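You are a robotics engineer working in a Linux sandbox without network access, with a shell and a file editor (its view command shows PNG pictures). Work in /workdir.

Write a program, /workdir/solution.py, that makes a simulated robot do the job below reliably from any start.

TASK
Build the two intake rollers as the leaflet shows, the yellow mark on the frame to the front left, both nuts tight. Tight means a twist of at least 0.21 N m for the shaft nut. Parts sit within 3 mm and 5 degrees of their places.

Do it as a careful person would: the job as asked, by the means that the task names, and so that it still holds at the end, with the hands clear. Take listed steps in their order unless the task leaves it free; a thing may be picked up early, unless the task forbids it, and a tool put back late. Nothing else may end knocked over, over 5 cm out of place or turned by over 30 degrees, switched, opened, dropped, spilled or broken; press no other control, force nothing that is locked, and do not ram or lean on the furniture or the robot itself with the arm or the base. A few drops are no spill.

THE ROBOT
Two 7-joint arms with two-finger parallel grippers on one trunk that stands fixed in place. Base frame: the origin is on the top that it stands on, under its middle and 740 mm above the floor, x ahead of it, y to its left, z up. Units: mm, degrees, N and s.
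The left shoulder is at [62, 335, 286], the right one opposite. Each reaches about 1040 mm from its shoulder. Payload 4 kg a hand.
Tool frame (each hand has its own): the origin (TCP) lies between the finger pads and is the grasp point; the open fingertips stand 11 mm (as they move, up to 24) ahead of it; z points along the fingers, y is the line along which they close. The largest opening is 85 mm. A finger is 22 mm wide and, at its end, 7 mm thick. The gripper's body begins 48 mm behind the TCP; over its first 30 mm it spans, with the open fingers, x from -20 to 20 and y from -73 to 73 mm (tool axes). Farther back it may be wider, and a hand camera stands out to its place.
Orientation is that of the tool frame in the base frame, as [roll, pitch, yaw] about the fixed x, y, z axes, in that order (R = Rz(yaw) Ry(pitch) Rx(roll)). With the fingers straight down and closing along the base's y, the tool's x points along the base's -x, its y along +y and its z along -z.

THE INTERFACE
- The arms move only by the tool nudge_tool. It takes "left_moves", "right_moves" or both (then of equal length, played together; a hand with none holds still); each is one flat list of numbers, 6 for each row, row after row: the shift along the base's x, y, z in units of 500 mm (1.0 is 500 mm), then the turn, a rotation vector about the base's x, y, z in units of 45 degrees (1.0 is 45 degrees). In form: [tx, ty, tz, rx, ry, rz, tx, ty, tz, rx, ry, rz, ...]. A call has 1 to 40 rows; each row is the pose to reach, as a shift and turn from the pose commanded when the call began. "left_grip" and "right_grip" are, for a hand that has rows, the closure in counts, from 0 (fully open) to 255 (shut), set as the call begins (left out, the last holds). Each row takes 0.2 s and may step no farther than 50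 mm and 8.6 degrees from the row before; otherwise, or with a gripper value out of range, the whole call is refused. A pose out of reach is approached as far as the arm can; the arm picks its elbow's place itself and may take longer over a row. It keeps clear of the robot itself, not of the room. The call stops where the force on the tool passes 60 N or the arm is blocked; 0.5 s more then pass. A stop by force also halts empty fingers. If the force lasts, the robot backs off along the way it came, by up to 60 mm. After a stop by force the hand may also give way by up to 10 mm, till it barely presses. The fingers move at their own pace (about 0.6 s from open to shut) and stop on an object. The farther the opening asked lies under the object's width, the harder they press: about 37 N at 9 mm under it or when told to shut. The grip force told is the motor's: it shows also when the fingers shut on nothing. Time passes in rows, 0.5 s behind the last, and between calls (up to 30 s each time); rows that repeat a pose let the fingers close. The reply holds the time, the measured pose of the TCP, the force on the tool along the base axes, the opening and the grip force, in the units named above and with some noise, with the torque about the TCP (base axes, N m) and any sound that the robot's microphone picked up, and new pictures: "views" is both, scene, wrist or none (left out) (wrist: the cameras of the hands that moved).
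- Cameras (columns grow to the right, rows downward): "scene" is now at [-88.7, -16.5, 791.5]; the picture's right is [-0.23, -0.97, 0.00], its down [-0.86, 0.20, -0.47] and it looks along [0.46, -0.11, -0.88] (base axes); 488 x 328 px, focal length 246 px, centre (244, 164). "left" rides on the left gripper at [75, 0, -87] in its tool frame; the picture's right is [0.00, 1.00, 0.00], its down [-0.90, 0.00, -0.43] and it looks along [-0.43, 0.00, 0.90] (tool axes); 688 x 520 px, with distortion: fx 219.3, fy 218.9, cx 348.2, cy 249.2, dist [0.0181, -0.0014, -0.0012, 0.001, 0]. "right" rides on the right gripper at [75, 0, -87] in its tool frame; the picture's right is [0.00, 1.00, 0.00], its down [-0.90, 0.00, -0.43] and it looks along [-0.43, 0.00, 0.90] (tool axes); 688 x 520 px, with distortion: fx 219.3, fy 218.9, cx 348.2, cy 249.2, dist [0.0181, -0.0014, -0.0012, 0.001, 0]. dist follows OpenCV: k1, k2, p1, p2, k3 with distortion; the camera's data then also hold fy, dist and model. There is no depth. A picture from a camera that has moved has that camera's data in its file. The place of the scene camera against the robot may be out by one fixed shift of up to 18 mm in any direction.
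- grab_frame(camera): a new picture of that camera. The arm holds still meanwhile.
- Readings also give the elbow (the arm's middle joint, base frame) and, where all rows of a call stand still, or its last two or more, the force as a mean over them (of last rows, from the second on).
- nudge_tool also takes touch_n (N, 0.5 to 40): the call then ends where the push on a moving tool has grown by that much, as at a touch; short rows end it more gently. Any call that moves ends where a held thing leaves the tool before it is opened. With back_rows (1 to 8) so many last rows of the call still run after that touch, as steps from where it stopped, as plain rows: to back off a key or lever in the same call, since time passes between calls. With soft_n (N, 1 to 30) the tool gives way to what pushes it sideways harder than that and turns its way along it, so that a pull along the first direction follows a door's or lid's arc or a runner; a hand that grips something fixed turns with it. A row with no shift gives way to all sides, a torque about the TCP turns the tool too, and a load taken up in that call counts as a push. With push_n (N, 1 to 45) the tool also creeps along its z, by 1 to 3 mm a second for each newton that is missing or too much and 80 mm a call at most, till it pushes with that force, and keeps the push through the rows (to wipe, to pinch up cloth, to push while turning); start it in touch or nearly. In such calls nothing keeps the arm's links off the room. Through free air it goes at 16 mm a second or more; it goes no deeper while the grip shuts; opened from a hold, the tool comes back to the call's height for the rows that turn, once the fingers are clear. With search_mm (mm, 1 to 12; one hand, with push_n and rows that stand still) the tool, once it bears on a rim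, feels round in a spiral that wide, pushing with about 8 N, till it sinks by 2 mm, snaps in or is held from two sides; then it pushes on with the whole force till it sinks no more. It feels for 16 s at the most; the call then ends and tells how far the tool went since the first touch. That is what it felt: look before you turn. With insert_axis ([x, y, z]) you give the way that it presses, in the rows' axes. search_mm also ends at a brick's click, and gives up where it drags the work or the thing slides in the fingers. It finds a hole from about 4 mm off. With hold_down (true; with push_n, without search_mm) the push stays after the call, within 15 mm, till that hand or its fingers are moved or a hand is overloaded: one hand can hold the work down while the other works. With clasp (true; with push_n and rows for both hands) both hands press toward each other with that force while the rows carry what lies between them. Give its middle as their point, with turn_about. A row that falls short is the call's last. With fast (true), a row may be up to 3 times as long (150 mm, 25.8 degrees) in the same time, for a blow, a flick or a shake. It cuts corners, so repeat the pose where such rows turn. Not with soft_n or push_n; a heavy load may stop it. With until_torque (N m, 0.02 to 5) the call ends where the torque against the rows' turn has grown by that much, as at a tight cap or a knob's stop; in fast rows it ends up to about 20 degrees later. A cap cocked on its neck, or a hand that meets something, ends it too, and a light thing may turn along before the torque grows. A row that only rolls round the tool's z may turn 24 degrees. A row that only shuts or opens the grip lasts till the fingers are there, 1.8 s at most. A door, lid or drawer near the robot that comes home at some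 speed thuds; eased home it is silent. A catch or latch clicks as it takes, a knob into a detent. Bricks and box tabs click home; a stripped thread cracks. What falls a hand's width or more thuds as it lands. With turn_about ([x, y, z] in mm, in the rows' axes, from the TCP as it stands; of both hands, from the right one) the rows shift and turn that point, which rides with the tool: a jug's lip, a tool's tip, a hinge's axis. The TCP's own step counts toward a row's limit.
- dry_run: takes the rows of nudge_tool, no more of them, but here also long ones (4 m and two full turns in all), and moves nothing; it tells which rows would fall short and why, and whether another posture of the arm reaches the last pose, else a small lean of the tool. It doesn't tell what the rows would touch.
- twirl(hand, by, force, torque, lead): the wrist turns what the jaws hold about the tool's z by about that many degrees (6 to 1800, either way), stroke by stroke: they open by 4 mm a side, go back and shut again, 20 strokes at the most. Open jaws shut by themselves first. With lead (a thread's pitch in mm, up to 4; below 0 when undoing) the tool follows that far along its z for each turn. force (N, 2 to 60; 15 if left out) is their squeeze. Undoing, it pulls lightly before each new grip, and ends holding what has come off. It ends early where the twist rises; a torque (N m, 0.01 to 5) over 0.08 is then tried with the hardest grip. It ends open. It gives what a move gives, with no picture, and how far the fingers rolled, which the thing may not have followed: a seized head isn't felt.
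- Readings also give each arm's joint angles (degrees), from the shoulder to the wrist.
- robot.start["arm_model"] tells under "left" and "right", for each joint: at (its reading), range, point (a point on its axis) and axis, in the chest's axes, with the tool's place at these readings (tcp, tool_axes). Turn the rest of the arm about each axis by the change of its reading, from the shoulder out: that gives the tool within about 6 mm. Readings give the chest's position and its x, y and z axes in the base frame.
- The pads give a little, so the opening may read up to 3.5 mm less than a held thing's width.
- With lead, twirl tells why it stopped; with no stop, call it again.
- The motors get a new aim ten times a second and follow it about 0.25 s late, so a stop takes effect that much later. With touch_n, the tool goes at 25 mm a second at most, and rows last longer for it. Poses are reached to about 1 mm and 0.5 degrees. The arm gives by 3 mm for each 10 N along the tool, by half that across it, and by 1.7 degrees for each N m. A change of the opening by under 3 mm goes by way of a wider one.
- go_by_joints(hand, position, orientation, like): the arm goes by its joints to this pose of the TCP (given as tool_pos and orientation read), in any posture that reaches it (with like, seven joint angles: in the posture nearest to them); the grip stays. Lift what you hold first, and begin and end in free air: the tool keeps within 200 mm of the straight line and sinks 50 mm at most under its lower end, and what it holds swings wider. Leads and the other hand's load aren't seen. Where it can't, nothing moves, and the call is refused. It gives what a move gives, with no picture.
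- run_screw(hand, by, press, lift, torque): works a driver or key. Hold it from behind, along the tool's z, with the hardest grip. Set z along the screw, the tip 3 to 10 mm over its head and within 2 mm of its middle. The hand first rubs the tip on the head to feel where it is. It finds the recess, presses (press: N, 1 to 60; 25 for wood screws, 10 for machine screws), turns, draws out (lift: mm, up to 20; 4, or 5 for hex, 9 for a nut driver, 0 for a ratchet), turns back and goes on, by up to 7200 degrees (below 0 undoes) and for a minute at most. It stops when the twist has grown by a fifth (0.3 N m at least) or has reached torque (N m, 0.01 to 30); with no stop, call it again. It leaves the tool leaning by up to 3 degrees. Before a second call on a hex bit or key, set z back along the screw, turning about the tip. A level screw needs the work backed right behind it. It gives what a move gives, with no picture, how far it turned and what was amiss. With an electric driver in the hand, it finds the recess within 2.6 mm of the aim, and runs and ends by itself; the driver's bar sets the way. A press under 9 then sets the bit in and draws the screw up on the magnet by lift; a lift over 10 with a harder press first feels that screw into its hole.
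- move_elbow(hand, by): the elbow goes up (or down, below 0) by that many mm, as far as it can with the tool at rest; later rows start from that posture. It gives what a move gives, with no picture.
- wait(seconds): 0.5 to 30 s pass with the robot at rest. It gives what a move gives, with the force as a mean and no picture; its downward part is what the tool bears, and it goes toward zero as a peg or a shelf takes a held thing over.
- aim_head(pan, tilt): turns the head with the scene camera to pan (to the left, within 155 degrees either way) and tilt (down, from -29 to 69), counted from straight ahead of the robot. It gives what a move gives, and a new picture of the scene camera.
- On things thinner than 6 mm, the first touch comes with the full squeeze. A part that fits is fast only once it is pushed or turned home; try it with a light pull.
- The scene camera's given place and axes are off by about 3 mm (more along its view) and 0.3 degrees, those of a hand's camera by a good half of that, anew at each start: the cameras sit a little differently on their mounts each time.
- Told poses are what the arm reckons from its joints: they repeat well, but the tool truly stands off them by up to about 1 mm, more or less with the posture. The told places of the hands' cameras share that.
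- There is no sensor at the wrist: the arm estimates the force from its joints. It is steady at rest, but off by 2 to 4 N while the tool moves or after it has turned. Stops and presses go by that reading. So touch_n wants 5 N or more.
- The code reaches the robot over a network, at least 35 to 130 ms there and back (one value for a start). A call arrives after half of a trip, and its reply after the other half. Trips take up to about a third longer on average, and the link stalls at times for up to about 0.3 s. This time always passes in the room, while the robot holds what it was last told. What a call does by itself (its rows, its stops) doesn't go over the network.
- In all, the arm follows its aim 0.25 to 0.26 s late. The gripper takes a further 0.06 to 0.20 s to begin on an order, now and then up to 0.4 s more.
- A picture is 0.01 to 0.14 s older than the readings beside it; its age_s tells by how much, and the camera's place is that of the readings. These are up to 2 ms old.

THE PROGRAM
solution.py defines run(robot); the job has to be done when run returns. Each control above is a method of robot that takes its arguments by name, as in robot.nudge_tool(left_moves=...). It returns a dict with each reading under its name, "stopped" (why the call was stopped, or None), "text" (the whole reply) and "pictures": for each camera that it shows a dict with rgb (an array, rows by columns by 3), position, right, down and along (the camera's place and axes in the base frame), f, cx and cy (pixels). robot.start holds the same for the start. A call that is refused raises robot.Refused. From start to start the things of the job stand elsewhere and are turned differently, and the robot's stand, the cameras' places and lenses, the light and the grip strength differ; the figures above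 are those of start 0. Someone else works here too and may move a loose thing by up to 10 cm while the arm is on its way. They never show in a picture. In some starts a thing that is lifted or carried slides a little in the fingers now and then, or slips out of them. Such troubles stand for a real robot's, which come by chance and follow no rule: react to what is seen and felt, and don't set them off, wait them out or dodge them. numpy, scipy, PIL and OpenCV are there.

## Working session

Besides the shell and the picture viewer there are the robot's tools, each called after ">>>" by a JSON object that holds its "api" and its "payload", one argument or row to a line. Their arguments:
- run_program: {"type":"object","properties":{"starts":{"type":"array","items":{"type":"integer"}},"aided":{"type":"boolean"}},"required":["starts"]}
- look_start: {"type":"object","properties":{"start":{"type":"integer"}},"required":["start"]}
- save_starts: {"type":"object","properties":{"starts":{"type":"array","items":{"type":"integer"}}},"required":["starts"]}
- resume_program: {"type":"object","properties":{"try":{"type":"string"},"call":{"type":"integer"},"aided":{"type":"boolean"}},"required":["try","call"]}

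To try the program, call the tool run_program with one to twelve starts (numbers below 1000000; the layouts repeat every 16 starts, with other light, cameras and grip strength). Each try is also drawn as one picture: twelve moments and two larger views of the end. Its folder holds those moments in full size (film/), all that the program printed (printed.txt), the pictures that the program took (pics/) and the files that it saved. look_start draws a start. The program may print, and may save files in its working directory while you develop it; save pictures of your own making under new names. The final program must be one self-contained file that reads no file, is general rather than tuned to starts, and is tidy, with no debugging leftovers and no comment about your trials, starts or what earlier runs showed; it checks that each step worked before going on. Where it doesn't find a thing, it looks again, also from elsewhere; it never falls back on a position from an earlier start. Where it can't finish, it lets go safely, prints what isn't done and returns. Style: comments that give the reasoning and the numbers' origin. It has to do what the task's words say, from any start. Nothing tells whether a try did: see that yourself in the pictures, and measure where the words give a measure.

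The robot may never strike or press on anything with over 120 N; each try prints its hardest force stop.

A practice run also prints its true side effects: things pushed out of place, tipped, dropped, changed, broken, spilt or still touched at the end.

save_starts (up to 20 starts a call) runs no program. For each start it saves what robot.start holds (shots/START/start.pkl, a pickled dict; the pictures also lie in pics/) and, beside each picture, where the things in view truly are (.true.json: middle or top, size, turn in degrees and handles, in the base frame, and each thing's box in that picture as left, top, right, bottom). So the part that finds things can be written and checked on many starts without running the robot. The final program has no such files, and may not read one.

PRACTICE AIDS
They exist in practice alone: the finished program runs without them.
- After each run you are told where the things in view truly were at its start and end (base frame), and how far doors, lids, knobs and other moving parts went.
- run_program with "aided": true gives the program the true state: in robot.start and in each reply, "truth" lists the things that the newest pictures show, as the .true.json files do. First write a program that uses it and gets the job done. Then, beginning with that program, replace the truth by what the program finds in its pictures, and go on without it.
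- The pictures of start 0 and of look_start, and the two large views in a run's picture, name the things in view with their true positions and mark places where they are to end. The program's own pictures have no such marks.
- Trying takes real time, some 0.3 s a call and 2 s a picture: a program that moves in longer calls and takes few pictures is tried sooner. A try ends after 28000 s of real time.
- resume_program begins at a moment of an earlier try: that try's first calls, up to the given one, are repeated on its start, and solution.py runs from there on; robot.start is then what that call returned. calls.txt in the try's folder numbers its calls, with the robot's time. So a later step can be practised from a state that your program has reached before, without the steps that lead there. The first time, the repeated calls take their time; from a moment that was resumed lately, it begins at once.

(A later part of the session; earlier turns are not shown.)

```bash
cd /workdir && cat src/a_geom.py src/b_view.py src/c_fixed.py
```

```text
"""Build the two intake rollers of the leaflet.

The hands survey the table and a small model of it is kept (board, frame, leaflet, loose parts). Each ring is then
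taken with the tool leaning so that the hand camera looks straight down its bore, measured in the fingers, set on its
shaft and led down it. Rings that lie, lean or sit in a tight corner are first stood upright on the board. The side
plate and the two nuts follow. Lengths are in mm, angles in degrees, everything in the base frame unless said.
"""
from functools import cached_property
from itertools import product

import cv2
import numpy as np
from scipy import ndimage
from scipy.spatial.transform import Rotation

# ---------------------------------------------------------------------------------------------------------------------
# The kit, as measured in close pictures. Board and frame axes: x to their front (label, yellow mark), y along them.
# ---------------------------------------------------------------------------------------------------------------------

# Leaflet steps 2 to 8, from the bottom: (shaft at the yellow mark, other shaft). Step 9 is the plate, 10 the nuts.
STEPS = [('long', 'short'), ('green', 'orange'), ('short', 'short'), ('orange', 'green'),
         ('short', 'short'), ('green', 'orange'), ('short', 'long')]
KIT = {'green': 3, 'orange': 3, 'plate': 1, 'nut': 2, 'short': 6, 'long': 2}
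WHEELS = ('green', 'orange')
RADIUS = {'green': 25.4, 'orange': 25.4, 'short': 11.0, 'long': 11.0, 'nut': 14.6}
HEIGHT = {'green': 19.05, 'orange': 19.05, 'short': 12.7, 'long': 25.4, 'nut': 14.0, 'plate': 8.0}
BORE = {'short': 7.65, 'long': 7.65, 'nut': 3.5, 'plate': 4.25}
PLATE_HALF = (19.0, 75.0)
PLATE_HOLES = (-55.0, -22.0, 0.0, 22.0, 55.0)

TABLE, TABLE_HALF = (-210.0, 0.0), (400.0, 600.0)
BOARD_HALF, BOARD_TOP = (150.0, 398.0), 12.0
PEGS = [(75, s * y) for s in (-1, 1) for y in (140, 200, 260)] + [(-5, -285), (-5, 285), (-90, 350), (-15, 350)]
PEG_RADIUS, PEG_TOP = 6.0, 21.0
RAILS, RAIL_HALF, RAIL_TOP = [(-53, -355), (13, -355)], (4.0, 24.0), 22.0
LABEL, LABEL_HALF = (138.0, 0.0), (8.0, 55.0)

FRAME_HALF, FRAME_TOP, SEAT_Z = (46.0, 92.0), 28.0, 29.0
MARK, MARK_HALF = (37.5, -55.0), (6.0, 15.0)
SHAFT_Y = (-55.0, 55.0)             # the corners of both hexagons point along the frame
HEX_TOP, CHAMFER, TIP_Z, TIP_RADIUS = 151.0, 4.0, 170.0, 2.9

# The leaflet's sheet leans back at 60 degrees; x is the way it faces, from the middle of its stand.
SHEET_HALF, SHEET_FOOT, SHEET_HEAD, SHEET_TOP = 210.0, 99.0, -52.0, 266.0
STAND_HALF = (100.0, 210.0)

UP = np.array([0.0, 0.0, 1.0])


class Trouble(Exception):
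    """A step did not work out; the caller may try it another way."""


# ---------------------------------------------------------------------------------------------------------------------
# Poses (4 x 4 matrices)
# ---------------------------------------------------------------------------------------------------------------------

def turn(vector):
    return Rotation.from_rotvec(np.asarray(vector, float), degrees=True).as_matrix()


def turn_vector(matrix):
    return Rotation.from_matrix(matrix).as_rotvec(degrees=True)


def rot_z(angle):
    c, s = np.cos(np.radians(angle)), np.sin(np.radians(angle))
    return np.array([[c, -s, 0], [s, c, 0], [0, 0, 1]])


def rot_y(angle):
    c, s = np.cos(np.radians(angle)), np.sin(np.radians(angle))
    return np.array([[c, 0, s], [0, 1, 0], [-s, 0, c]])


def pose(position=(0, 0, 0), rotation=None):
    out = np.eye(4)
    out[:3, 3] = position
    if rotation is not None:
        out[:3, :3] = rotation
    return out


def inverse(p):
    return pose(-p[:3, :3].T @ p[:3, 3], p[:3, :3].T)


def apply(p, points):
    return np.asarray(points, float) @ p[:3, :3].T + p[:3, 3]


def shifted(p, by):
    return pose(p[:3, 3] + by, p[:3, :3])


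def yaw_of(p):
    return np.degrees(np.arctan2(p[1, 0], p[0, 0]))


def angle_between(a, b):
    return np.degrees(np.arccos(np.clip(a @ b, -1, 1)))


def tilt_of(p):
    return angle_between(p[:3, 2], UP)


def wrap(angle, period=360.0):
    return (angle + period / 2) % period - period / 2


def unit(v):
    return v / (np.linalg.norm(v, axis=-1, keepdims=True) + 1e-12)


def ramp(value, zero, one):
    return np.clip((value - zero) / (one - zero), 0, 1)


def lattice(xs, ys, zs):
    return np.stack(np.meshgrid(xs, ys, zs, indexing='ij'), -1).reshape(-1, 3).astype(float)


# ---------------------------------------------------------------------------------------------------------------------
# Pictures, and fitting outlines to them
# ---------------------------------------------------------------------------------------------------------------------

WOOD = np.array([200.0, 160.0, 100.0])      # pictures are scaled so that the board has this colour


def sample(image, pixels, interpolation=cv2.INTER_LINEAR):
    """Values of an image at fractional pixels of any array shape."""
    flat = np.clip(pixels.reshape(-1, 2), -1e4, 1e4).astype(np.float32)
    count = len(flat)
    flat = np.resize(flat, (count // 256 + 1, 256, 2))      # remap wants a map with short sides
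    values = cv2.remap(image, flat, None, interpolation, borderMode=cv2.BORDER_REPLICATE)
    return values.reshape((-1,) + image.shape[2:])[:count].reshape(pixels.shape[:-1] + image.shape[2:])


class View:
    """One picture with its camera. offset corrects the camera's told place, in the camera's own axes."""

    def __init__(self, picture, offset=(0, 0, 0), opening=None):
        self.rgb = np.asarray(picture['rgb'], np.float32)
        self.axes = unit(np.array([picture['right'], picture['down'], picture['along']], float))
        self.position = np.asarray(picture['position'], float) + np.asarray(offset, float) @ self.axes
        self.focal = np.array([picture['f'], picture.get('fy', picture['f'])], float)
        # The told centre counts from the picture's corner, array indices from the first pixel's middle.
        self.centre = np.array([picture['cx'], picture['cy']], float) - 0.5
        self.dist = np.array(picture.get('dist', np.zeros(5)), float)
        self.opening = opening          # of the fingers in the picture; None for the head's camera
        self.gain = np.ones(3, np.float32)
        self.covered = np.zeros(self.rgb.shape[:2], np.uint8)

    def slopes(self, points):
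        local = (np.asarray(points, float) - self.position) @ self.axes.T
        return np.clip(local[..., :2] / np.maximum(local[..., 2:], 1e-3), -2.2, 2.2)

    def project(self, points):
        xy = self.slopes(points)
        x, y = xy[..., 0], xy[..., 1]
        k1, k2, p1, p2, k3 = self.dist
        r2 = x * x + y * y
        scale = 1 + r2 * (k1 + r2 * (k2 + r2 * k3))
        bent = np.stack([x * scale + 2 * p1 * x * y + p2 * (r2 + 2 * x * x),
                         y * scale + p1 * (r2 + 2 * y * y) + 2 * p2 * x * y], -1)
        return bent * self.focal + self.centre

    def cover(self, points):
        """Leave out what a convex thing with these points hides."""
        ahead = points[(points - self.position) @ self.axes[2] > 5]
        if len(ahead) > 2:
            cv2.fillConvexPoly(self.covered, cv2.convexHull(np.round(self.project(ahead)).astype(np.int32)), 1)

    def sees(self, points):
        """In the picture, not covered, and not behind this camera's own gripper (outlined in ray slopes)."""
        pixels = self.project(points)
        seen = ((pixels > 3) & (pixels < np.array(self.rgb.shape[1::-1]) - 4)).all(-1)
        seen &= sample(self.covered, pixels, cv2.INTER_NEAREST) == 0
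        if self.opening is not None:
            xy = self.slopes(points)
            side, down = np.abs(xy[..., 0]), xy[..., 1]
            tip = 0.07 + 0.07 * (self.opening / 85) ** 2
            gap = self.opening / 250 - 0.02
            arms = (side > gap) & (side < gap + 0.14 + 1.5 * (down - tip)) & (down > tip)
            seen &= ~arms & (down < np.where(side > gap, 0.40, 0.58))
        return seen

    def colours(self, points):
        return sample(self.rgb, self.project(points)) * self.gain

    @cached_property
    def edges(self):
        """Direction of the colour gradient as a doubled angle, so of either sign; of length near 1 on a clear edge."""
        gx, gy = (cv2.Sobel(self.rgb, -1, *order, scale=1 / 8) for order in ((1, 0), (0, 1)))
        xx, xy, yy = (gx * gx).mean(-1), (gx * gy).mean(-1), (gy * gy).mean(-1)
        return np.dstack([xx - yy, 2 * xy]) / (cv2.dilate(xx + yy, np.ones((3, 3))) + 30)[..., None]


def tints(rgb):
    """log(R/G) and log(G/B): they don't change with exposure, and a colour cast only shifts them."""
    logs = np.log(rgb + 5)
    return logs[..., 0] - logs[..., 1], logs[..., 1] - logs[..., 2]


def mean_over(views, points, measure, prior=0.3):
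    """Mean of a colour measure over the views that see each point, drawn to zero where few do."""
    total, count = 0.0, prior
    for view in views:
        seen = view.sees(points)
        total, count = total + seen * measure(view.colours(points)), count + seen
    return total / count


def polygon(corners, z=0.0, step=2.0, closed=True):
    """Outline samples as rows of (point, direction), left out at the corners, where edges blur into each other."""
    corners = np.array(corners, float)
    if corners.shape[1] == 2:
        corners = np.c_[corners, np.full(len(corners), z)]
    rows = []
    for a, b in zip(corners, np.roll(corners, -1, 0) if closed else corners[1:]):
        count = max(1, int(np.linalg.norm(b - a) / step) - 1)
        rows += [np.r_[a + (b - a) * (i + 1) / (count + 1), unit(b - a)] for i in range(count)]
    return np.array(rows)


def rectangle(half, z, step, middle=(0, 0)):
    return polygon(np.array([(1, 1), (-1, 1), (-1, -1), (1, -1)]) * half + middle, z, step)


def circle(radius, z, count, middle=(0, 0)):
    angle = np.arange(count) * 2 * np.pi / count
    c, s = np.cos(angle), np.sin(angle)
    return np.c_[radius * c + middle[0], radius * s + middle[1], np.full(count, z), -s, c, np.zeros(count)]


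def in_picture(view, where, outline):
    """Pixels of an outline at a pose, and the unit normals there."""
    pixels = view.project(apply(where, outline[:, :3]))
    along = unit(view.project(apply(where, outline[:, :3] + 0.2 * outline[:, 3:6])) - pixels)
    return pixels, np.c_[-along[:, 1], along[:, 0]]


def edge_match(view, where, outline, shifts):
    """How well an outline lies on edges (-1 to 1), for each of some small shifts of its pose."""
    if len(outline) < 6:
        return np.zeros(len(shifts))
    _, normals = in_picture(view, where, outline)
    doubled = np.c_[normals[:, 0] ** 2 - normals[:, 1] ** 2, 2 * normals[:, 0] * normals[:, 1]]
    pixels = view.project(apply(where, outline[:, :3]) + shifts[:, None])
    return (sample(view.edges, pixels) * doubled).sum(-1).mean(-1)


def edge_offsets(view, pixels, normals, reach, tint=None):
    """For each pixel, how far along its normal the best edge lies, and its contrast in grey levels a pixel.

    tint (weights of R, G, B) asks for edges where that mix falls outward; without it any change of colour counts.
    """
    steps = np.arange(-reach - 1, reach + 1.01, 0.5)
    profile = sample(view.rgb, pixels[:, None] + steps[:, None] * normals[:, None], cv2.INTER_CUBIC)
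    change = (profile[:, :-2] - profile[:, 2:]) * view.gain
    strength = np.sqrt((change ** 2).mean(-1)) if tint is None else np.maximum(change @ tint, 0)
    steps = steps[2:-2]
    before, here, after = strength[:, :-2], strength[:, 1:-1], strength[:, 2:]
    peaks = np.where((here >= before) & (here >= after), here, 0)
    # Beyond a clear contrast, nearness decides between edges.
    best = np.argmax(peaks / (peaks + 12) * np.exp(-0.5 * (steps / reach) ** 2), 1)
    rows = np.arange(len(best))
    a, b, c = before[rows, best], here[rows, best], after[rows, best]
    between = np.clip(0.25 * (c - a) / np.maximum(2 * b - a - c, 1e-3), -0.25, 0.25)
    return steps[best] + between, peaks[rows, best]


FLAT = (1, 1, 0, 0, 0, 1)       # freedoms of a fit: shifts along and turns about its three axes
SLIDE = (1, 1, 0, 0, 0, 0)
SHIFT = (1, 1, 1, 0, 0, 0)
LEVEL = (1, 1, 1, 0, 0, 1)
FREE = (1, 1, 1, 1, 1, 1)


def nudged(where, step):
    return pose(where[:3, 3] + step[:3], turn(step[3:]) @ where[:3, :3])


def fit_outline(views, where, outline_for, freedom, reaches, tint=None, axes=np.eye(3)):
    """Move a pose till its outline lies on the pictures' edges (robust Gauss-Newton, one round for each reach in px).

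    outline_for(view, pose) gives the visible outline in the thing's own axes. Returns the pose and the share of the
    outline that has an edge right on it.
    """
    free = np.flatnonzero(freedom)
    share = 0.0
    for reach in reaches:
        slopes, offsets, contrasts = [], [], []
        for view in views:
            outline = outline_for(view, where)
            if len(outline) < 6:
                continue
            pixels, normals = in_picture(view, where, outline)
            offset, contrast = edge_offsets(view, pixels, normals, reach, tint)
            points = apply(where, outline[:, :3])
            arms = np.radians(points - where[:3, 3])
            motions = np.stack([0 * arms + axes[:, i] if i < 3 else np.cross(axes[:, i - 3], arms) for i in free])
            slopes.append(((view.project(points + 0.1 * motions) - pixels) * normals).sum(-1).T / 0.1)
            offsets.append(offset)
            contrasts.append(contrast)
        if not slopes:
            return where, 0.0
        slope, offset, contrast = np.vstack(slopes), np.concatenate(offsets), np.concatenate(contrasts)
        trust = ramp(contrast, 2.5, 9.0)        # grain alone gives about 2.5
        step = np.zeros(6)
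        for scale in (reach, reach / 2, max(0.4, reach / 4)):
            weight = trust / (1 + ((offset - slope @ step[free]) / scale) ** 2) ** 2
            normal = slope.T @ (slope * weight[:, None]) + 0.02 * np.eye(len(free))
            step[free] = np.linalg.solve(normal, slope.T @ (weight * offset))
        where = nudged(where, np.r_[axes @ step[:3], axes @ step[3:]])
        share = float(np.mean(trust * np.exp(-0.5 * ((offset - slope @ step[free]) / 0.6) ** 2)))
    return where, share


def unhidden(outline):
    """outline_for of a fixed outline that only the gripper may hide."""
    return lambda view, where: outline[view.sees(apply(where, outline[:, :3]))]


# ---------------------------------------------------------------------------------------------------------------------
# Finding the board, the frame and the leaflet
# ---------------------------------------------------------------------------------------------------------------------

WOOD_EDGE = np.array([0.8, 0.0, -0.5])      # the mix of R, G, B that falls from the board's top to all around it


def best_rectangle(values, xs, ys, half, rim, yaws):
    """Pose of the rectangle whose inside stands out most from its rim in a map of values."""
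    cell = xs[1] - xs[0]
    span = np.arange(-int((np.hypot(*half) + rim) / cell), int((np.hypot(*half) + rim) / cell) + 1) * cell
    offsets = lattice(span, span, [0])
    best = (-np.inf, None)
    for yaw in yaws:
        outside = (np.abs(offsets @ rot_z(yaw))[:, :2] - half).max(1).reshape(len(span), -1)
        inner, outer = outside < 0, (outside >= 0) & (outside < rim)
        kernel = inner / inner.sum() - outer / outer.sum()
        score = cv2.filter2D(values.reshape(len(xs), -1), -1, kernel, borderType=cv2.BORDER_CONSTANT)
        i, j = np.unravel_index(score.argmax(), score.shape)
        if score[i, j] > best[0]:
            best = (score[i, j], pose((xs[i], ys[j], 0), rot_z(yaw)))
    return best[1]


def facing(views, where, patch, measure):
    """Of a pose and its half turn, the one under which the patch shows more of a colour measure."""
    choices = [where, where @ pose(rotation=rot_z(180))]
    return max(choices, key=lambda p: mean_over(views, apply(p, patch), measure).mean())


def yellowness(rgb):
    return tints(rgb)[1]


def find_board(views):
    """The board is the big rectangle of wood colour on the grey table; its white label marks its front."""
    xs, ys = np.arange(-100, 1100, 8.0), np.arange(-850, 850, 8.0)
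    wood = mean_over(views, lattice(xs, ys, [BOARD_TOP]), lambda rgb: np.clip(yellowness(rgb), -0.1, 0.5))
    where = best_rectangle(wood, xs, ys, BOARD_HALF, 40, np.arange(-90, 90, 3))
    where, share = fit_outline(views, where, unhidden(rectangle(BOARD_HALF, BOARD_TOP, 12)), FLAT, (9, 5, 3, 2), WOOD_EDGE)
    if share < 0.2:
        raise Trouble('the kit board is not in sight')
    label = lattice([LABEL[0] - 3, LABEL[0] + 3], np.linspace(-50, 50, 21), [BOARD_TOP])
    return facing(views, where, label, lambda rgb: rgb[..., 2])


def balance(view, board, otherwise):
    """Take colour cast and exposure out of a picture by the board's wood, or as in this camera's last picture."""
    points = apply(board, lattice(np.linspace(-140, 120, 14), np.linspace(-390, 390, 40), [BOARD_TOP]))
    view.gain = np.ones(3, np.float32)
    colours = view.colours(points[view.sees(points)])
    red, yellow = tints(colours * otherwise)
    colours = colours[(np.abs(red - 0.2) < 0.13) & (np.abs(yellow - 0.42) < 0.24)]
    view.gain = (WOOD / np.median(colours, 0) if len(colours) > 25 else otherwise).astype(np.float32)
    return view.gain


FRAME_OUTLINE = np.vstack([rectangle(FRAME_HALF, FRAME_TOP, 3), rectangle(MARK_HALF, FRAME_TOP, 2, MARK)])


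def find_frame(views, board):
    """The frame's foot is the grey rectangle on the wood; the yellow mark tells which shaft is which."""
    xs, ys = np.arange(-200, 200, 3.0), np.arange(-440, 440, 3.0)
    points = lattice(xs, ys, [FRAME_TOP])
    grey = mean_over(views, apply(board, points), lambda rgb: ramp(np.abs(yellowness(rgb) - 0.1), 0.3, 0.1))
    grey *= (np.abs(points[:, :2]) < BOARD_HALF).all(1)
    where = board @ best_rectangle(grey, xs, ys, FRAME_HALF, 20, np.arange(-90, 90, 3))
    where, _ = fit_outline(views, where, unhidden(rectangle(FRAME_HALF, FRAME_TOP, 4)), FLAT, (5, 3))
    mark = lattice(MARK[0] + np.array([-3, 0, 3]), MARK[1] + np.linspace(-10, 10, 5), [FRAME_TOP])
    where, share = fit_outline(views, facing(views, where, mark, yellowness), unhidden(FRAME_OUTLINE), FLAT, (3, 2, 2))
    if share < 0.25:
        raise Trouble('the frame is not in sight')
    return where


SHEET = np.array([(SHEET_FOOT, -SHEET_HALF, 5.5), (SHEET_FOOT, SHEET_HALF, 5.5),
                  (SHEET_HEAD, SHEET_HALF, SHEET_TOP), (SHEET_HEAD, -SHEET_HALF, SHEET_TOP)])


def find_leaflet(views, board):
    """The leaflet stands behind the board. Its print makes it the one busy surface there, so search for the pose
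    whose sheet covers the most detail, then settle it on its edges."""
    across, upward = [a.reshape(-1, 1) for a in np.meshgrid(np.linspace(0.04, 0.96, 9), np.linspace(0.05, 0.85, 6))]
    face = SHEET[0] + across * (SHEET[1] - SHEET[0]) + upward * (SHEET[3] - SHEET[0])
    places = lattice(np.arange(-480, -200, 14), np.arange(-280, 281, 14), [0])
    yaws = np.arange(-40, 41, 5)
    points = apply(board, np.stack([places[:, None] + face @ rot_z(yaw).T for yaw in yaws]).reshape(-1, len(face), 3))
    edge = apply(board, rectangle(np.add(BOARD_HALF, 10), BOARD_TOP, 20)[:, :3])
    total, count = 0.0, 0.5
    for view in views:
        grey = cv2.GaussianBlur(np.log(view.rgb[..., 1] + 20), (0, 0), 1.0)
        detail = cv2.GaussianBlur(ramp(np.abs(grey - cv2.medianBlur(grey, 5)), 0.004, 0.02), (0, 0), 5.0)
        busy = ramp(detail, 0.02, 0.15) - 0.5
        outline = view.project(edge[view.sees(edge)]).astype(np.int32)
        if len(outline) > 2:
            cv2.fillConvexPoly(busy, cv2.convexHull(outline), -0.5)
        seen = view.sees(points)
        total, count = total + seen * sample(busy, view.project(points)), count + seen
    score = (total / count).mean(1)
    fits = []
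    for index in np.argsort(-score)[:12:2]:
        guess = board @ pose(places[index % len(places)], rot_z(yaws[index // len(places)]))
        fits.append(fit_outline(views, guess, unhidden(polygon(SHEET, step=10)), FLAT, (16, 12, 8, 5, 3, 2),
                                np.full(3, 1 / 3)))
    where, share = max(fits, key=lambda fit: fit[1])
    if share < 0.12:
        raise Trouble('the leaflet is not in sight')
    return where


def pad_outline(side):
    """Edges of a fully open finger's pad in tool axes: the grey carrier's side and the rubber face (22 x 37.5 mm)."""
    lines = [((11, 1.3, 5), (11, 1.3, -26)), ((11, 1.3, -26.5), (11, 7.5, -26.5)), ((10.5, 0.5, 8), (10.5, 7.5, 8)),
             ((6, 0, 11), (-6, 0, 11)), ((-11, 0, 5), (-11, 0, -22))]
    return np.vstack([polygon(np.add(line, (0, 42.6, 0)) * (1, side, 1), step=1, closed=False) for line in lines])


def mount_offset(pictures, tool):
    """Where a hand camera truly sits against its told place, from its own open fingers. The pictures are averaged,
    which washes the background out; tool is the pose at the last of them."""
    view = View(dict(pictures[-1], rgb=np.mean([picture['rgb'] for picture in pictures], 0)))
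    outline = np.vstack([pad_outline(-1), pad_outline(1)])
    shifts = lattice(*[np.arange(-7, 7.1, 0.7)] * 3)
    guess = shifted(tool, shifts[edge_match(view, tool, outline[::2], shifts).argmax()])
    seen, share = fit_outline([view], guess, lambda *_: outline, SHIFT, (2, 1.5, 1.5))
    return view.axes @ (tool[:3, 3] - seen[:3, 3]) if share > 0.4 else np.zeros(3)
```

```bash
cd /workdir && cat src/d_shape.py src/e_bench.py
```

```text
# ---------------------------------------------------------------------------------------------------------------------
# What the parts look like
# ---------------------------------------------------------------------------------------------------------------------

def polar(radii, angles):
    return np.asarray(radii, float).reshape(-1, 1) * np.c_[np.cos(np.radians(angles)), np.sin(np.radians(angles))]


class Shape:
    """A part as a prism along z about its middle: a rim and holes, each an outline."""

    CELL, SPAN = 0.2, 80.0      # of the raster that tells where there is material

    def __init__(self, height, rim, holes):
        self.height, self.rim, self.section = height, rim, np.vstack([rim, *holes])
        solid = np.zeros((int(2 * self.SPAN / self.CELL),) * 2, np.uint8)
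        for outline, value in [(rim, 1)] + [(hole, 0) for hole in holes]:
            cv2.fillPoly(solid, [self.cells(outline)], value)
        self.solid = cv2.erode(solid, np.ones((3, 3))) > 0

    def cells(self, points):
        return np.round((np.clip(points[..., :2], -79, 79) + self.SPAN) / self.CELL).astype(np.int32)

    def outline(self, view, where):
        """The edges of both faces that the part itself doesn't hide, and the two lines where its side turns away."""
        eye = apply(inverse(where), view.position)
        lift = np.array([0, 0, np.copysign(self.height / 2, eye[2]), 0, 0, 0])
        rows = np.vstack([self.section + lift, self.section - lift])
        probes = rows[:, None, :3] + unit(eye - rows[:, None, :3]) * np.arange(1, 36, 1.5)[:, None]
        cells = self.cells(probes)
        hidden = (self.solid[cells[..., 1], cells[..., 0]] & (np.abs(probes[..., 2]) < self.height / 2)).any(1)
        near, far = ~hidden.reshape(2, -1)
        # A wall seen edge-on gives one edge in the picture, that against the background.
        pixels = view.project(apply(where, rows[:, :3])).reshape(2, -1, 2)
        merged = near & far & (np.linalg.norm(pixels[0] - pixels[1], axis=1) < 1.5)
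        on_rim = np.arange(len(near)) < len(self.rim)
        sight = eye[:2] - self.rim[:, :2]
        faces = sight[:, 0] * self.rim[:, 4] > sight[:, 1] * self.rim[:, 3]
        turning = (self.rim + np.roll(self.rim, 1, 0))[faces != np.roll(faces, 1), :2] / 2
        count = int(self.height / 2 * np.linalg.norm(eye[:2]) / np.linalg.norm(eye))
        sides = [(x, y, self.height * ((i + 0.5) / count - 0.5), 0, 0, 1) for x, y in turning for i in range(count)]
        rows = np.vstack([rows[np.r_[near & ~(merged & ~on_rim), far & ~(merged & on_rim)]], *sides])
        return rows[view.sees(apply(where, rows[:, :3]))]

    def corners(self, where):
        """Points on the rims of both faces."""
        rim = self.rim[::2, :3]
        return apply(where, np.vstack([rim + UP * self.height / 2, rim - UP * self.height / 2]))


def wheel_shape():
    """x points to a corner of the bore. The six windows between the slanted spokes have five corners each."""
    window = np.array([(11.9, -49.2), (21.7, -28.4), (21.7, -4.2), (21.65, 17.8), (12.2, -7.5)])
    holes = [polygon(polar(window[:, 0], window[:, 1] + angle), step=2.2) for angle in range(0, 360, 60)]
    bore = polygon(polar(7.5, np.arange(0, 360, 60)), step=1.5)
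    return Shape(HEIGHT['green'], circle(RADIUS['green'], 0, 60), holes + [bore])


def plate_shape():
    corner = 12.0
    middles = np.array([(1, 1), (-1, 1), (-1, -1), (1, -1)]) * np.subtract(PLATE_HALF, corner)
    rim = np.vstack([middle + polar(corner, 90 * i + np.array([0, 30, 60, 90])) for i, middle in enumerate(middles)])
    return Shape(HEIGHT['plate'], polygon(rim, step=3), [circle(BORE['plate'], 0, 16, (0, y)) for y in PLATE_HOLES])


SHAPES = {kind: Shape(HEIGHT[kind], circle(RADIUS[kind], 0, 36), [circle(BORE[kind], 0, 24)])
          for kind in ('short', 'long', 'nut')}
SHAPES.update(green=wheel_shape(), orange=wheel_shape(), plate=plate_shape())


def likeness(kind, rgb, ground):
    """How much a colour looks like a part of that kind (0 to 1). Black and white count against the ground's colour,
    since glare and shade change the grey table by more than they differ from it."""
    red, yellow = tints(rgb)
    if kind == 'green':
        return ramp(red, -0.15, -0.35) * ramp(yellow, 0.15, 0.35)
    if kind == 'orange':
        return ramp(red, 0.30, 0.42) * ramp(red - 0.5 * yellow, -0.06, 0.06)
    if kind == 'plate':
        return ramp(yellow, -0.15, -0.4)
    if kind == 'nut':
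        return ramp(yellow, 0.62, 0.85) * ramp(red, 0.08, 0.18) * ramp(red - 0.5 * yellow, 0.0, -0.1)
    if kind == 'short':
        return ramp(rgb.max(-1) / ground.max(-1), 0.8, 0.55) * ramp(np.abs(red - 0.15), 0.4, 0.25)
    return ramp(rgb[..., 2] / ground[..., 2], 1.12, 1.4) * ramp(np.hypot(red - 0.06, yellow - 0.12), 0.3, 0.18)


# ---------------------------------------------------------------------------------------------------------------------
# The model of the table, and finding the loose parts on it
# ---------------------------------------------------------------------------------------------------------------------

SIGHTING = 0.42         # least score of a part; real ones mostly get 0.6 to 0.95, edges and shadows 0.2 to 0.4


def box_distance(points, half, top, middle=(0, 0)):
    """Distance to an upright block that stands on the table; below zero inside."""
    beyond = np.c_[np.abs(points[:, :2] - middle) - half, points[:, 2] - top]
    return np.linalg.norm(np.maximum(beyond, 0), axis=1) + np.minimum(beyond.max(1), 0)


def post_distance(points, radius, top, middle=(0, 0), bottom=-100.0):
    out = np.linalg.norm(points[:, :2] - middle, axis=1) - radius
    over = np.maximum(points[:, 2] - top, bottom - points[:, 2])
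    return np.hypot(np.maximum(out, 0), np.maximum(over, 0)) + np.minimum(np.maximum(out, over), 0)


def post_points(radius, bottom, top, middle):
    return np.vstack([circle(radius, z, 12, middle)[:, :3] for z in np.linspace(bottom, top, 4)])


class Part:
    """A loose part: its pose has z along the bore; score tells how sure the sighting is."""

    def __init__(self, kind, where, score=1.0):
        self.kind, self.pose, self.score = kind, where, score
        self.width = None       # the opening that the fingers read while they hold it

    @property
    def place(self):
        return self.pose[:3, 3]

    def distance(self, points):
        local, half = apply(inverse(self.pose), points), HEIGHT[self.kind] / 2
        if self.kind == 'plate':
            return box_distance(np.abs(local), PLATE_HALF, half)
        return post_distance(local, RADIUS[self.kind], half, bottom=-half)


class Bench:
    """All that is known of the table: the fixed things, the loose parts and what is on the shafts."""

    def __init__(self, board, frame, leaflet):
        self.board, self.frame, self.leaflet = board, frame, leaflet
        self.parts = []
        self.stacks = ([], [])

    def stack_top(self, shaft):
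        return SEAT_Z + sum(HEIGHT[kind] for kind in self.stacks[shaft])

    def shaft_place(self, shaft, z=0.0):
        return apply(self.frame, (0, SHAFT_Y[shaft], z))

    def unbuilt(self, kind):
        """How many of a kind are not on the shafts yet. The plate is on both."""
        counts = [stack.count(kind) for stack in self.stacks]
        return KIT[kind] - (max(counts) if kind == 'plate' else sum(counts))

    def support(self, points, beyond=3.0):
        """Height of the surface under points. No flat part has its middle within 3 mm outside an edge."""
        on_board = (np.abs(apply(inverse(self.board), points)[..., :2]) < np.add(BOARD_HALF, beyond)).all(-1)
        on_frame = (np.abs(apply(inverse(self.frame), points)[..., :2]) < np.add(FRAME_HALF, beyond)).all(-1)
        return np.where(on_frame, FRAME_TOP, on_board * BOARD_TOP)

    def fixture_distance(self, points):
        """Distance to the pegs and rails on the board, and to the frame with all that is on it."""
        local = apply(inverse(self.board), points)
        found = [post_distance(local, PEG_RADIUS, PEG_TOP, peg) for peg in PEGS]
        found += [box_distance(local, RAIL_HALF, RAIL_TOP, rail) for rail in RAILS]
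        local = apply(inverse(self.frame), points)
        found.append(box_distance(local, FRAME_HALF, FRAME_TOP))
        for shaft, y in enumerate(SHAFT_Y):
            found += [post_distance(local, radius, top, (0, y)) for radius, top in self.profile(shaft)]
        return np.min(found, 0)

    def leaflet_distance(self, points):
        """Distance to the wedge that holds the leaflet and its stand, less 6 mm for how well its place is known."""
        x, y, z = apply(inverse(self.leaflet), points).T
        front = unit(np.array([SHEET_TOP, SHEET_FOOT - SHEET_HEAD]))
        beyond = np.max([front[0] * (x - SHEET_FOOT - 3) + front[1] * z, -x - STAND_HALF[0], z - SHEET_TOP], 0)
        aside = np.abs(y) - SHEET_HALF
        return np.hypot(np.maximum(beyond, 0), np.maximum(aside, 0)) + np.minimum(np.maximum(beyond, aside), 0) - 6

    def profile(self, shaft):
        """A shaft with its rings as (radius, top) of posts."""
        tops, z = {7.4: HEX_TOP, 4.0: TIP_Z}, SEAT_Z
        for kind in self.stacks[shaft]:
            z += HEIGHT[kind]
            tops[RADIUS.get(kind, PLATE_HALF[0])] = z
        return list(tops.items())

    def cover(self, view):
        """Mark in a picture what the leaflet and the rollers hide, so that their colours aren't taken for parts."""
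        sheet = polygon(SHEET + np.sign(SHEET - SHEET.mean(0)) * (5, 8, 4), step=20)[:, :3]
        view.cover(apply(self.leaflet, np.vstack([sheet, SHEET, rectangle(np.add(STAND_HALF, 8), 3, 6)[:, :3]])))
        for shaft, y in enumerate(SHAFT_Y):
            for radius, top in self.profile(shaft) + [(15.0, SEAT_Z)]:
                view.cover(apply(self.frame, post_points(radius + 3, SEAT_Z, top + 2, (0, y))))


def disc(radius):
    span = np.arange(-int(radius), int(radius) + 1)
    inside = np.hypot(span[:, None], span) <= radius
    return (inside / inside.sum()).astype(np.float32)


def colour_spots(views, bench, middle, half):
    """For each kind, the places (best first) where the views agree on a patch of its colour and size."""
    cell = 3.0
    xs, ys = (np.arange(m - h - 30, m + h + 30, cell) for m, h in zip(middle, half))
    flat = lattice(xs, ys, [0])[:, :2]
    wanted = ((np.abs(flat - middle) < half) & (np.abs(flat - TABLE) < TABLE_HALF)).all(1).reshape(len(xs), -1)
    points = apply(bench.board, lattice(xs, ys, [0])).reshape(len(xs), len(ys), 3)
    points[..., 2] = cv2.blur(bench.support(points), (5, 5))
    spots = {}
    for kind in KIT:
        # Of a white spacer only the top stands out; the others show their colour all over.
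        level = points + UP * (22 if kind == 'long' else 10)
        radius = RADIUS.get(kind, 45.0) / cell
        total, weights = np.zeros(points.shape[:2]), 0.02
        for view in views:
            seen, rgb = view.sees(level), view.colours(level)
            if not seen.any():
                continue
            like = (likeness(kind, rgb, ground_colour(kind, rgb, seen)) * seen).astype(np.float32)
            if kind == 'long':
                behind = view.position + (level - view.position) * (BOARD_TOP - view.position[2]) / (level - view.position)[..., 2:]
                like *= (np.abs(apply(inverse(bench.board), behind)[..., :2] - LABEL) > np.add(LABEL_HALF, 2)).any(-1)
            weight = ramp(cv2.blur(seen.astype(np.float32), (7, 7)), 0.5, 1.0)
            weight = weight * (400 / np.linalg.norm(level - view.position, axis=-1)) ** 4
            total += weight * (cv2.filter2D(like, -1, disc(radius)) - cv2.filter2D(like, -1, disc(2 * radius))) / 0.75
            weights = weights + weight
        score = total / weights
        peaks = (score == ndimage.maximum_filter(score, int(RADIUS.get(kind, 90.0) / cell) + 4)) & (score > 0.06) & wanted
        spots[kind] = sorted(zip(score[peaks], points[peaks] + 10 * UP), key=lambda spot: -spot[0])
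    return spots


def ground_colour(kind, rgb, seen):
    """A map in 3 mm cells with the spacers rubbed out: by a median for dark ones, by an opening for light ones."""
    if kind not in ('short', 'long'):
        return None
    nearest = ndimage.distance_transform_edt(~seen, return_distances=False, return_indices=True)
    halved = np.clip(rgb[tuple(nearest)] / 2, 1, 255).astype(np.uint8)
    if kind == 'short':
        return cv2.medianBlur(halved, 23) * 2.0
    return cv2.morphologyEx(cv2.medianBlur(halved, 13), cv2.MORPH_OPEN, np.ones((9, 9))) * 2.0


def resting(bench, kind, place, rotation):
    """Pose of a part at a place, lowered onto what is under it. A leaning part has its foot on the lower surface."""
    where = pose(place, rotation)
    corners = SHAPES[kind].corners(where)
    flat = abs(wrap(tilt_of(where), 90)) < 1
    floor = bench.support(place) if flat else bench.support(corners[corners[:, 2].argmin()], -3.0)
    return shifted(where, UP * (floor - corners[:, 2].min()))


def best_shifts(views, shape, guesses, span):
    """The guesses, each shifted level by up to span to where it matches the edges best, best first."""
    shifts = lattice(np.arange(-span, span + 0.1, 1.2), np.arange(-span, span + 0.1, 1.2), [0])
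    found = []
    for where in guesses:
        score = sum(edge_match(view, where, shape.outline(view, where)[::2], shifts) for view in views)
        found.append((score.max(), shifted(where, shifts[score.argmax()])))
    return [where for _, where in sorted(found, key=lambda item: -item[0])]


def nearest_views(views, place, count):
    """The nearest views that show a place whole, unless they are much farther off than the first."""
    rim = place + circle(14, 0, 8)[:, :3]
    costs = [np.linalg.norm(view.position - place) / (view.sees(rim).mean() + 0.01) ** 2 for view in views]
    return [views[i] for i in np.argsort(costs)[:count] if costs[i] < 1.6 * min(costs)]


class Patch:
    """A round cut-out of a picture about a place, to tell which pose of a ring explains it best."""

    def __init__(self, view, bench, kind, place):
        self.kind, self.eye = kind, view.position
        size = np.hypot(RADIUS[kind], HEIGHT[kind] / 2) + 6
        across = unit(np.cross(place - self.eye, view.axes[1]))
        a, b = np.meshgrid(*[np.linspace(-size, size, 56)] * 2)
        points = place + a[..., None] * across + b[..., None] * unit(np.cross(place - self.eye, across))
        self.rays = unit(points - self.eye)
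        self.used = (np.hypot(a, b) < size) & view.sees(points)
        self.shown = self.used[np.hypot(a, b) < size - 5].mean()
        self.colours = np.sqrt(view.colours(points)[self.used])
        self.blur = 0.9 * np.linalg.norm(place - self.eye) / view.focal[0] / (2 * size / 55)     # 0.9 px, in cells
        self.floor = self.level(float(bench.support(place)))
        self.grounds = [np.ones(a.shape)]
        for base, half, top, middle in ((bench.board, TABLE_HALF, 0, TABLE), (bench.board, BOARD_HALF, BOARD_TOP, 0),
                                        (bench.board, LABEL_HALF, BOARD_TOP, LABEL), (bench.frame, FRAME_HALF, FRAME_TOP, 0)):
            self.grounds.append((np.abs(apply(inverse(base), self.level(top))[..., :2] - middle) < half).all(-1))
        self.variance = self.unexplained(self.grounds)

    def level(self, z):
        return self.eye + self.rays * ((z - self.eye[2]) / np.minimum(self.rays[..., 2:], -0.1))

    def unexplained(self, layers):
        """What is left of the patch when each layer is given the colour that suits it best."""
        basis = cv2.GaussianBlur(np.dstack(layers).astype(np.float32), (0, 0), self.blur)[self.used].astype(float)
        tones = np.linalg.solve(basis.T @ basis + 0.1 * np.eye(len(layers)), basis.T @ self.colours)
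        return ((basis @ tones - self.colours) ** 2).sum() + 0.03 * self.colours.size + 1e-6

    def explained(self, where):
        """Share of the patch's variance that goes when a ring (face, wall, bore and shade) is drawn at a pose."""
        eye, rays = apply(inverse(where), self.eye), self.rays @ where[:3, :3]
        radius, bore, half = RADIUS[self.kind], BORE[self.kind], HEIGHT[self.kind] / 2
        steep = np.where(np.abs(rays[..., 2]) < 1e-6, 1e-6, rays[..., 2])
        enter, leave = np.sort([(side - eye[2]) / steep for side in (-half, half)], 0)
        first, last = (np.linalg.norm(eye[:2] + t[..., None] * rays[..., :2], axis=-1) for t in (enter, leave))
        a, b = (rays[..., :2] ** 2).sum(-1) + 1e-9, rays[..., :2] @ eye[:2]
        root = b * b - a * (eye[:2] @ eye[:2] - radius ** 2)
        meet = (-b - np.sqrt(np.maximum(root, 0))) / a
        wall = (root > 0) & (meet > enter) & (meet < leave)
        upward = (eye[:2] + meet[..., None] * rays[..., :2]) @ where[2, :2] / radius
        hole = first < bore
        through = hole & (last < bore)
        outside = ~wall & (first >= radius)
        shade = np.exp(-(np.linalg.norm(self.floor[..., :2] - where[:2, 3], axis=-1) / (1.4 * radius)) ** 2)
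        layers = [(first < radius) & ~hole, wall, wall * upward, hole & ~through, through, outside * shade]
        share = 1 - self.unexplained(layers + [outside * ground for ground in self.grounds]) / self.variance
        # The dark bore of a white spacer would fit as a black one, were it not for its light face.
        lit = (layers[0] * abs(where[2, 2]) + np.maximum(layers[2], 0))[self.used] ** 4 + 1e-9
        red, _, blue = (np.average(self.colours, 0, lit) / np.average(self.colours, 0, outside[self.used] + 1e-9)) ** 2
        return self.shown * share * {'short': ramp(red, 1.25, 1.0), 'long': ramp(blue, 0.9, 1.15)}.get(self.kind, 1.0)


def leans_on_something(bench, kind, where):
    """Whether the raised side of a tilted ring's lower face meets the board's edge or a fixture."""
    down = -np.sign(where[2, 2]) * HEIGHT[kind] / 2
    face = apply(where, np.vstack([circle(RADIUS[kind] * r, down, 24)[:, :3] for r in (0.2, 0.4, 0.6, 0.8, 1)]))
    raised = face[face[:, 2] > face[:, 2].min() + 5]
    board = box_distance(apply(inverse(bench.board), raised), BOARD_HALF, BOARD_TOP)
    return len(raised) > 0 and abs(min(board.min(), bench.fixture_distance(raised).min())) < 3


def locate_ring(views, bench, kind, place):
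    """Pose of a round part near a place: upright, lying on its side, or leaning on something next to it."""
    shape, views = SHAPES[kind], nearest_views(views, place, 2)
    spins = [np.eye(3)]
    if kind in WHEELS:
        spins = [rot_z(yaw) @ rot_y(flip) for yaw in range(0, 60, 6) for flip in (0, 180)]
    upright = best_shifts(views, shape, [resting(bench, kind, place, spin) for spin in spins], 9)[0]

    def tipped(angles, headings):
        rotations = [turn(rot_z(heading)[:, 1] * angle) @ upright[:3, :3] for angle in angles for heading in headings]
        return best_shifts(views, shape, [resting(bench, kind, place, rotation) for rotation in rotations], 6)

    def settled(where, freedom):
        for reach in (2, 2, 1.5, 1.5):
            where, share = fit_outline(views, resting(bench, kind, where[:3, 3], where[:3, :3]), shape.outline, freedom, (reach,))
        return where, share

    fits = [settled(where, FLAT) for where in [upright] + tipped([90], range(0, 180, 15))[:3]]
    for where in tipped([15, 30] if kind in WHEELS else [25, 45, 65], range(0, 360, 30))[:4]:
        where, share = settled(where, (1, 1, 0, 1, 1, 1))
        if abs(wrap(tilt_of(where), 90)) > 8:
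            fits.append((where, share))
    # A wheel has edges enough to be judged by them; a plain ring has not.
    patches = [] if kind in WHEELS else [Patch(view, bench, kind, place) for view in views]
    parts = []
    for where, share in fits:
        score = np.mean([patch.explained(where) for patch in patches]) if patches else share
        if abs(wrap(tilt_of(where), 90)) > 8:       # more freedom always fits a little better
            score -= 0.01 if leans_on_something(bench, kind, where) else 0.15
        parts.append(Part(kind, where, score))
    return max(parts, key=lambda part: part.score)


def locate_plate(views, bench, place):
    """Pose of the plate, on its rails or flat on something else."""
    shape, views = SHAPES['plate'], nearest_views(views, place, 3)
    span = np.arange(-130, 130, 3.0)
    blue = mean_over(views, lattice(place[0] + span, place[1] + span, [place[2]]),
                     lambda rgb: likeness('plate', rgb, None))
    where = best_rectangle(blue, place[0] + span, place[1] + span, PLATE_HALF, 15, np.arange(-90, 90, 3))
    fits = []
    for floor in (RAIL_TOP, float(bench.support(where[:3, 3]))):
        guess = best_shifts(views, shape, [shifted(where, UP * (floor + HEIGHT['plate'] / 2))], 14)[0]
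        fits.append(Part('plate', *fit_outline(views, guess, shape.outline, FLAT, (3, 2, 1.5, 1.5))))
    rails = apply(bench.board, np.c_[RAILS, [RAIL_TOP] * 2])
    return fits[0] if fits[0].distance(rails).max() < 5 else max(fits, key=lambda part: part.score)


def locate(views, bench, kind, place):
    return locate_plate(views, bench, place) if kind == 'plate' else locate_ring(views, bench, kind, place)


def find_parts(views, bench, middle=TABLE, half=TABLE_HALF, known=()):
    """Loose parts in a stretch of the table (board axes), other than the known ones. Coloured kinds go first, as their
    shade and glare would pass for spacers."""
    found, mark = [], apply(bench.frame, (*MARK, FRAME_TOP))

    def is_new(place):
        return all(part.distance(place[None])[0] > 4 for part in [*known, *found])

    for kind, spots in colour_spots(views, bench, middle, half).items():
        count = bench.unbuilt(kind)
        spots = [spot for spot in spots if is_new(spot[1]) and (kind != 'nut' or np.hypot(*(spot[1] - mark)[:2]) > 15)]
        sightings = []
        for colour, place in spots[:count and count + (6 if kind == 'long' else 2)]:
            likely = ramp(colour, 0.0, 0.5 if kind == 'short' else 0.3)
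            if likely > SIGHTING:
                sightings.append(locate(views, bench, kind, place))
                sightings[-1].dbg = (colour, sightings[-1].score)  # DEV
                sightings[-1].score *= likely
        for part in sorted(sightings, key=lambda part: -part.score):
            if count and part.score > SIGHTING and is_new(part.place):
                found.append(part)
                count -= 1
    return found


def locate_held(view, tool, load):
    """Pose of a held part, and the share of its edges found. The pads leave it free to slide between them, to tip about
    the line on which they close and to roll about its bore."""
    shape, expected = SHAPES[load.kind], tool @ load.pose
    bore = expected[:3, 2]
    axes = np.c_[unit(np.cross(tool[:3, 1], bore)), tool[:3, 1], bore]
    slides = lattice(np.arange(-12, 12.1, 0.8), [0], np.arange(-9, 9.1, 1.5))
    best = (-np.inf, expected)
    for tip, roll in product(range(-24, 25, 4), (-10, -5, 0, 5, 10) if load.kind in WHEELS else (0,)):
        guess = pose(expected[:3, 3], turn(axes[:, 1] * tip) @ turn(bore * roll) @ expected[:3, :3])
        score = edge_match(view, guess, shape.outline(view, guess)[::2], slides @ axes.T)
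        score -= 0.004 * (np.linalg.norm(slides, axis=1) + abs(tip) / 2)        # most likely it is where it was
        if score.max() > best[0]:
            best = (score.max(), shifted(guess, axes @ slides[score.argmax()]))
    return fit_outline([view], best[1], shape.outline, (1, 1, 1, 0, 1, 1), (2, 1.5, 1.2, 1.2), axes=axes)


def locate_tip(view, place):
    """The flat end of a stud near a place, or None. From plumb above it mirrors the ceiling light, so it is a bright
    disc within its dark chamfer."""
    shifts = place + lattice(np.arange(-3, 3.1, 0.3), np.arange(-3, 3.1, 0.3), [0])
    inside, outside = (view.colours(shifts[:, None] + circle(TIP_RADIUS + gap, 0, 20)[:, :3]).mean(-1) for gap in (-0.7, 0.9))
    guess = pose(shifts[np.minimum(inside - outside, 60).mean(1).argmax()])
    where, share = fit_outline([view], guess, lambda *_: circle(TIP_RADIUS, 0, 24), SLIDE, (1.5, 1.2), np.full(3, 1 / 3))
    return where[:3, 3] if share > 0.55 else None
```

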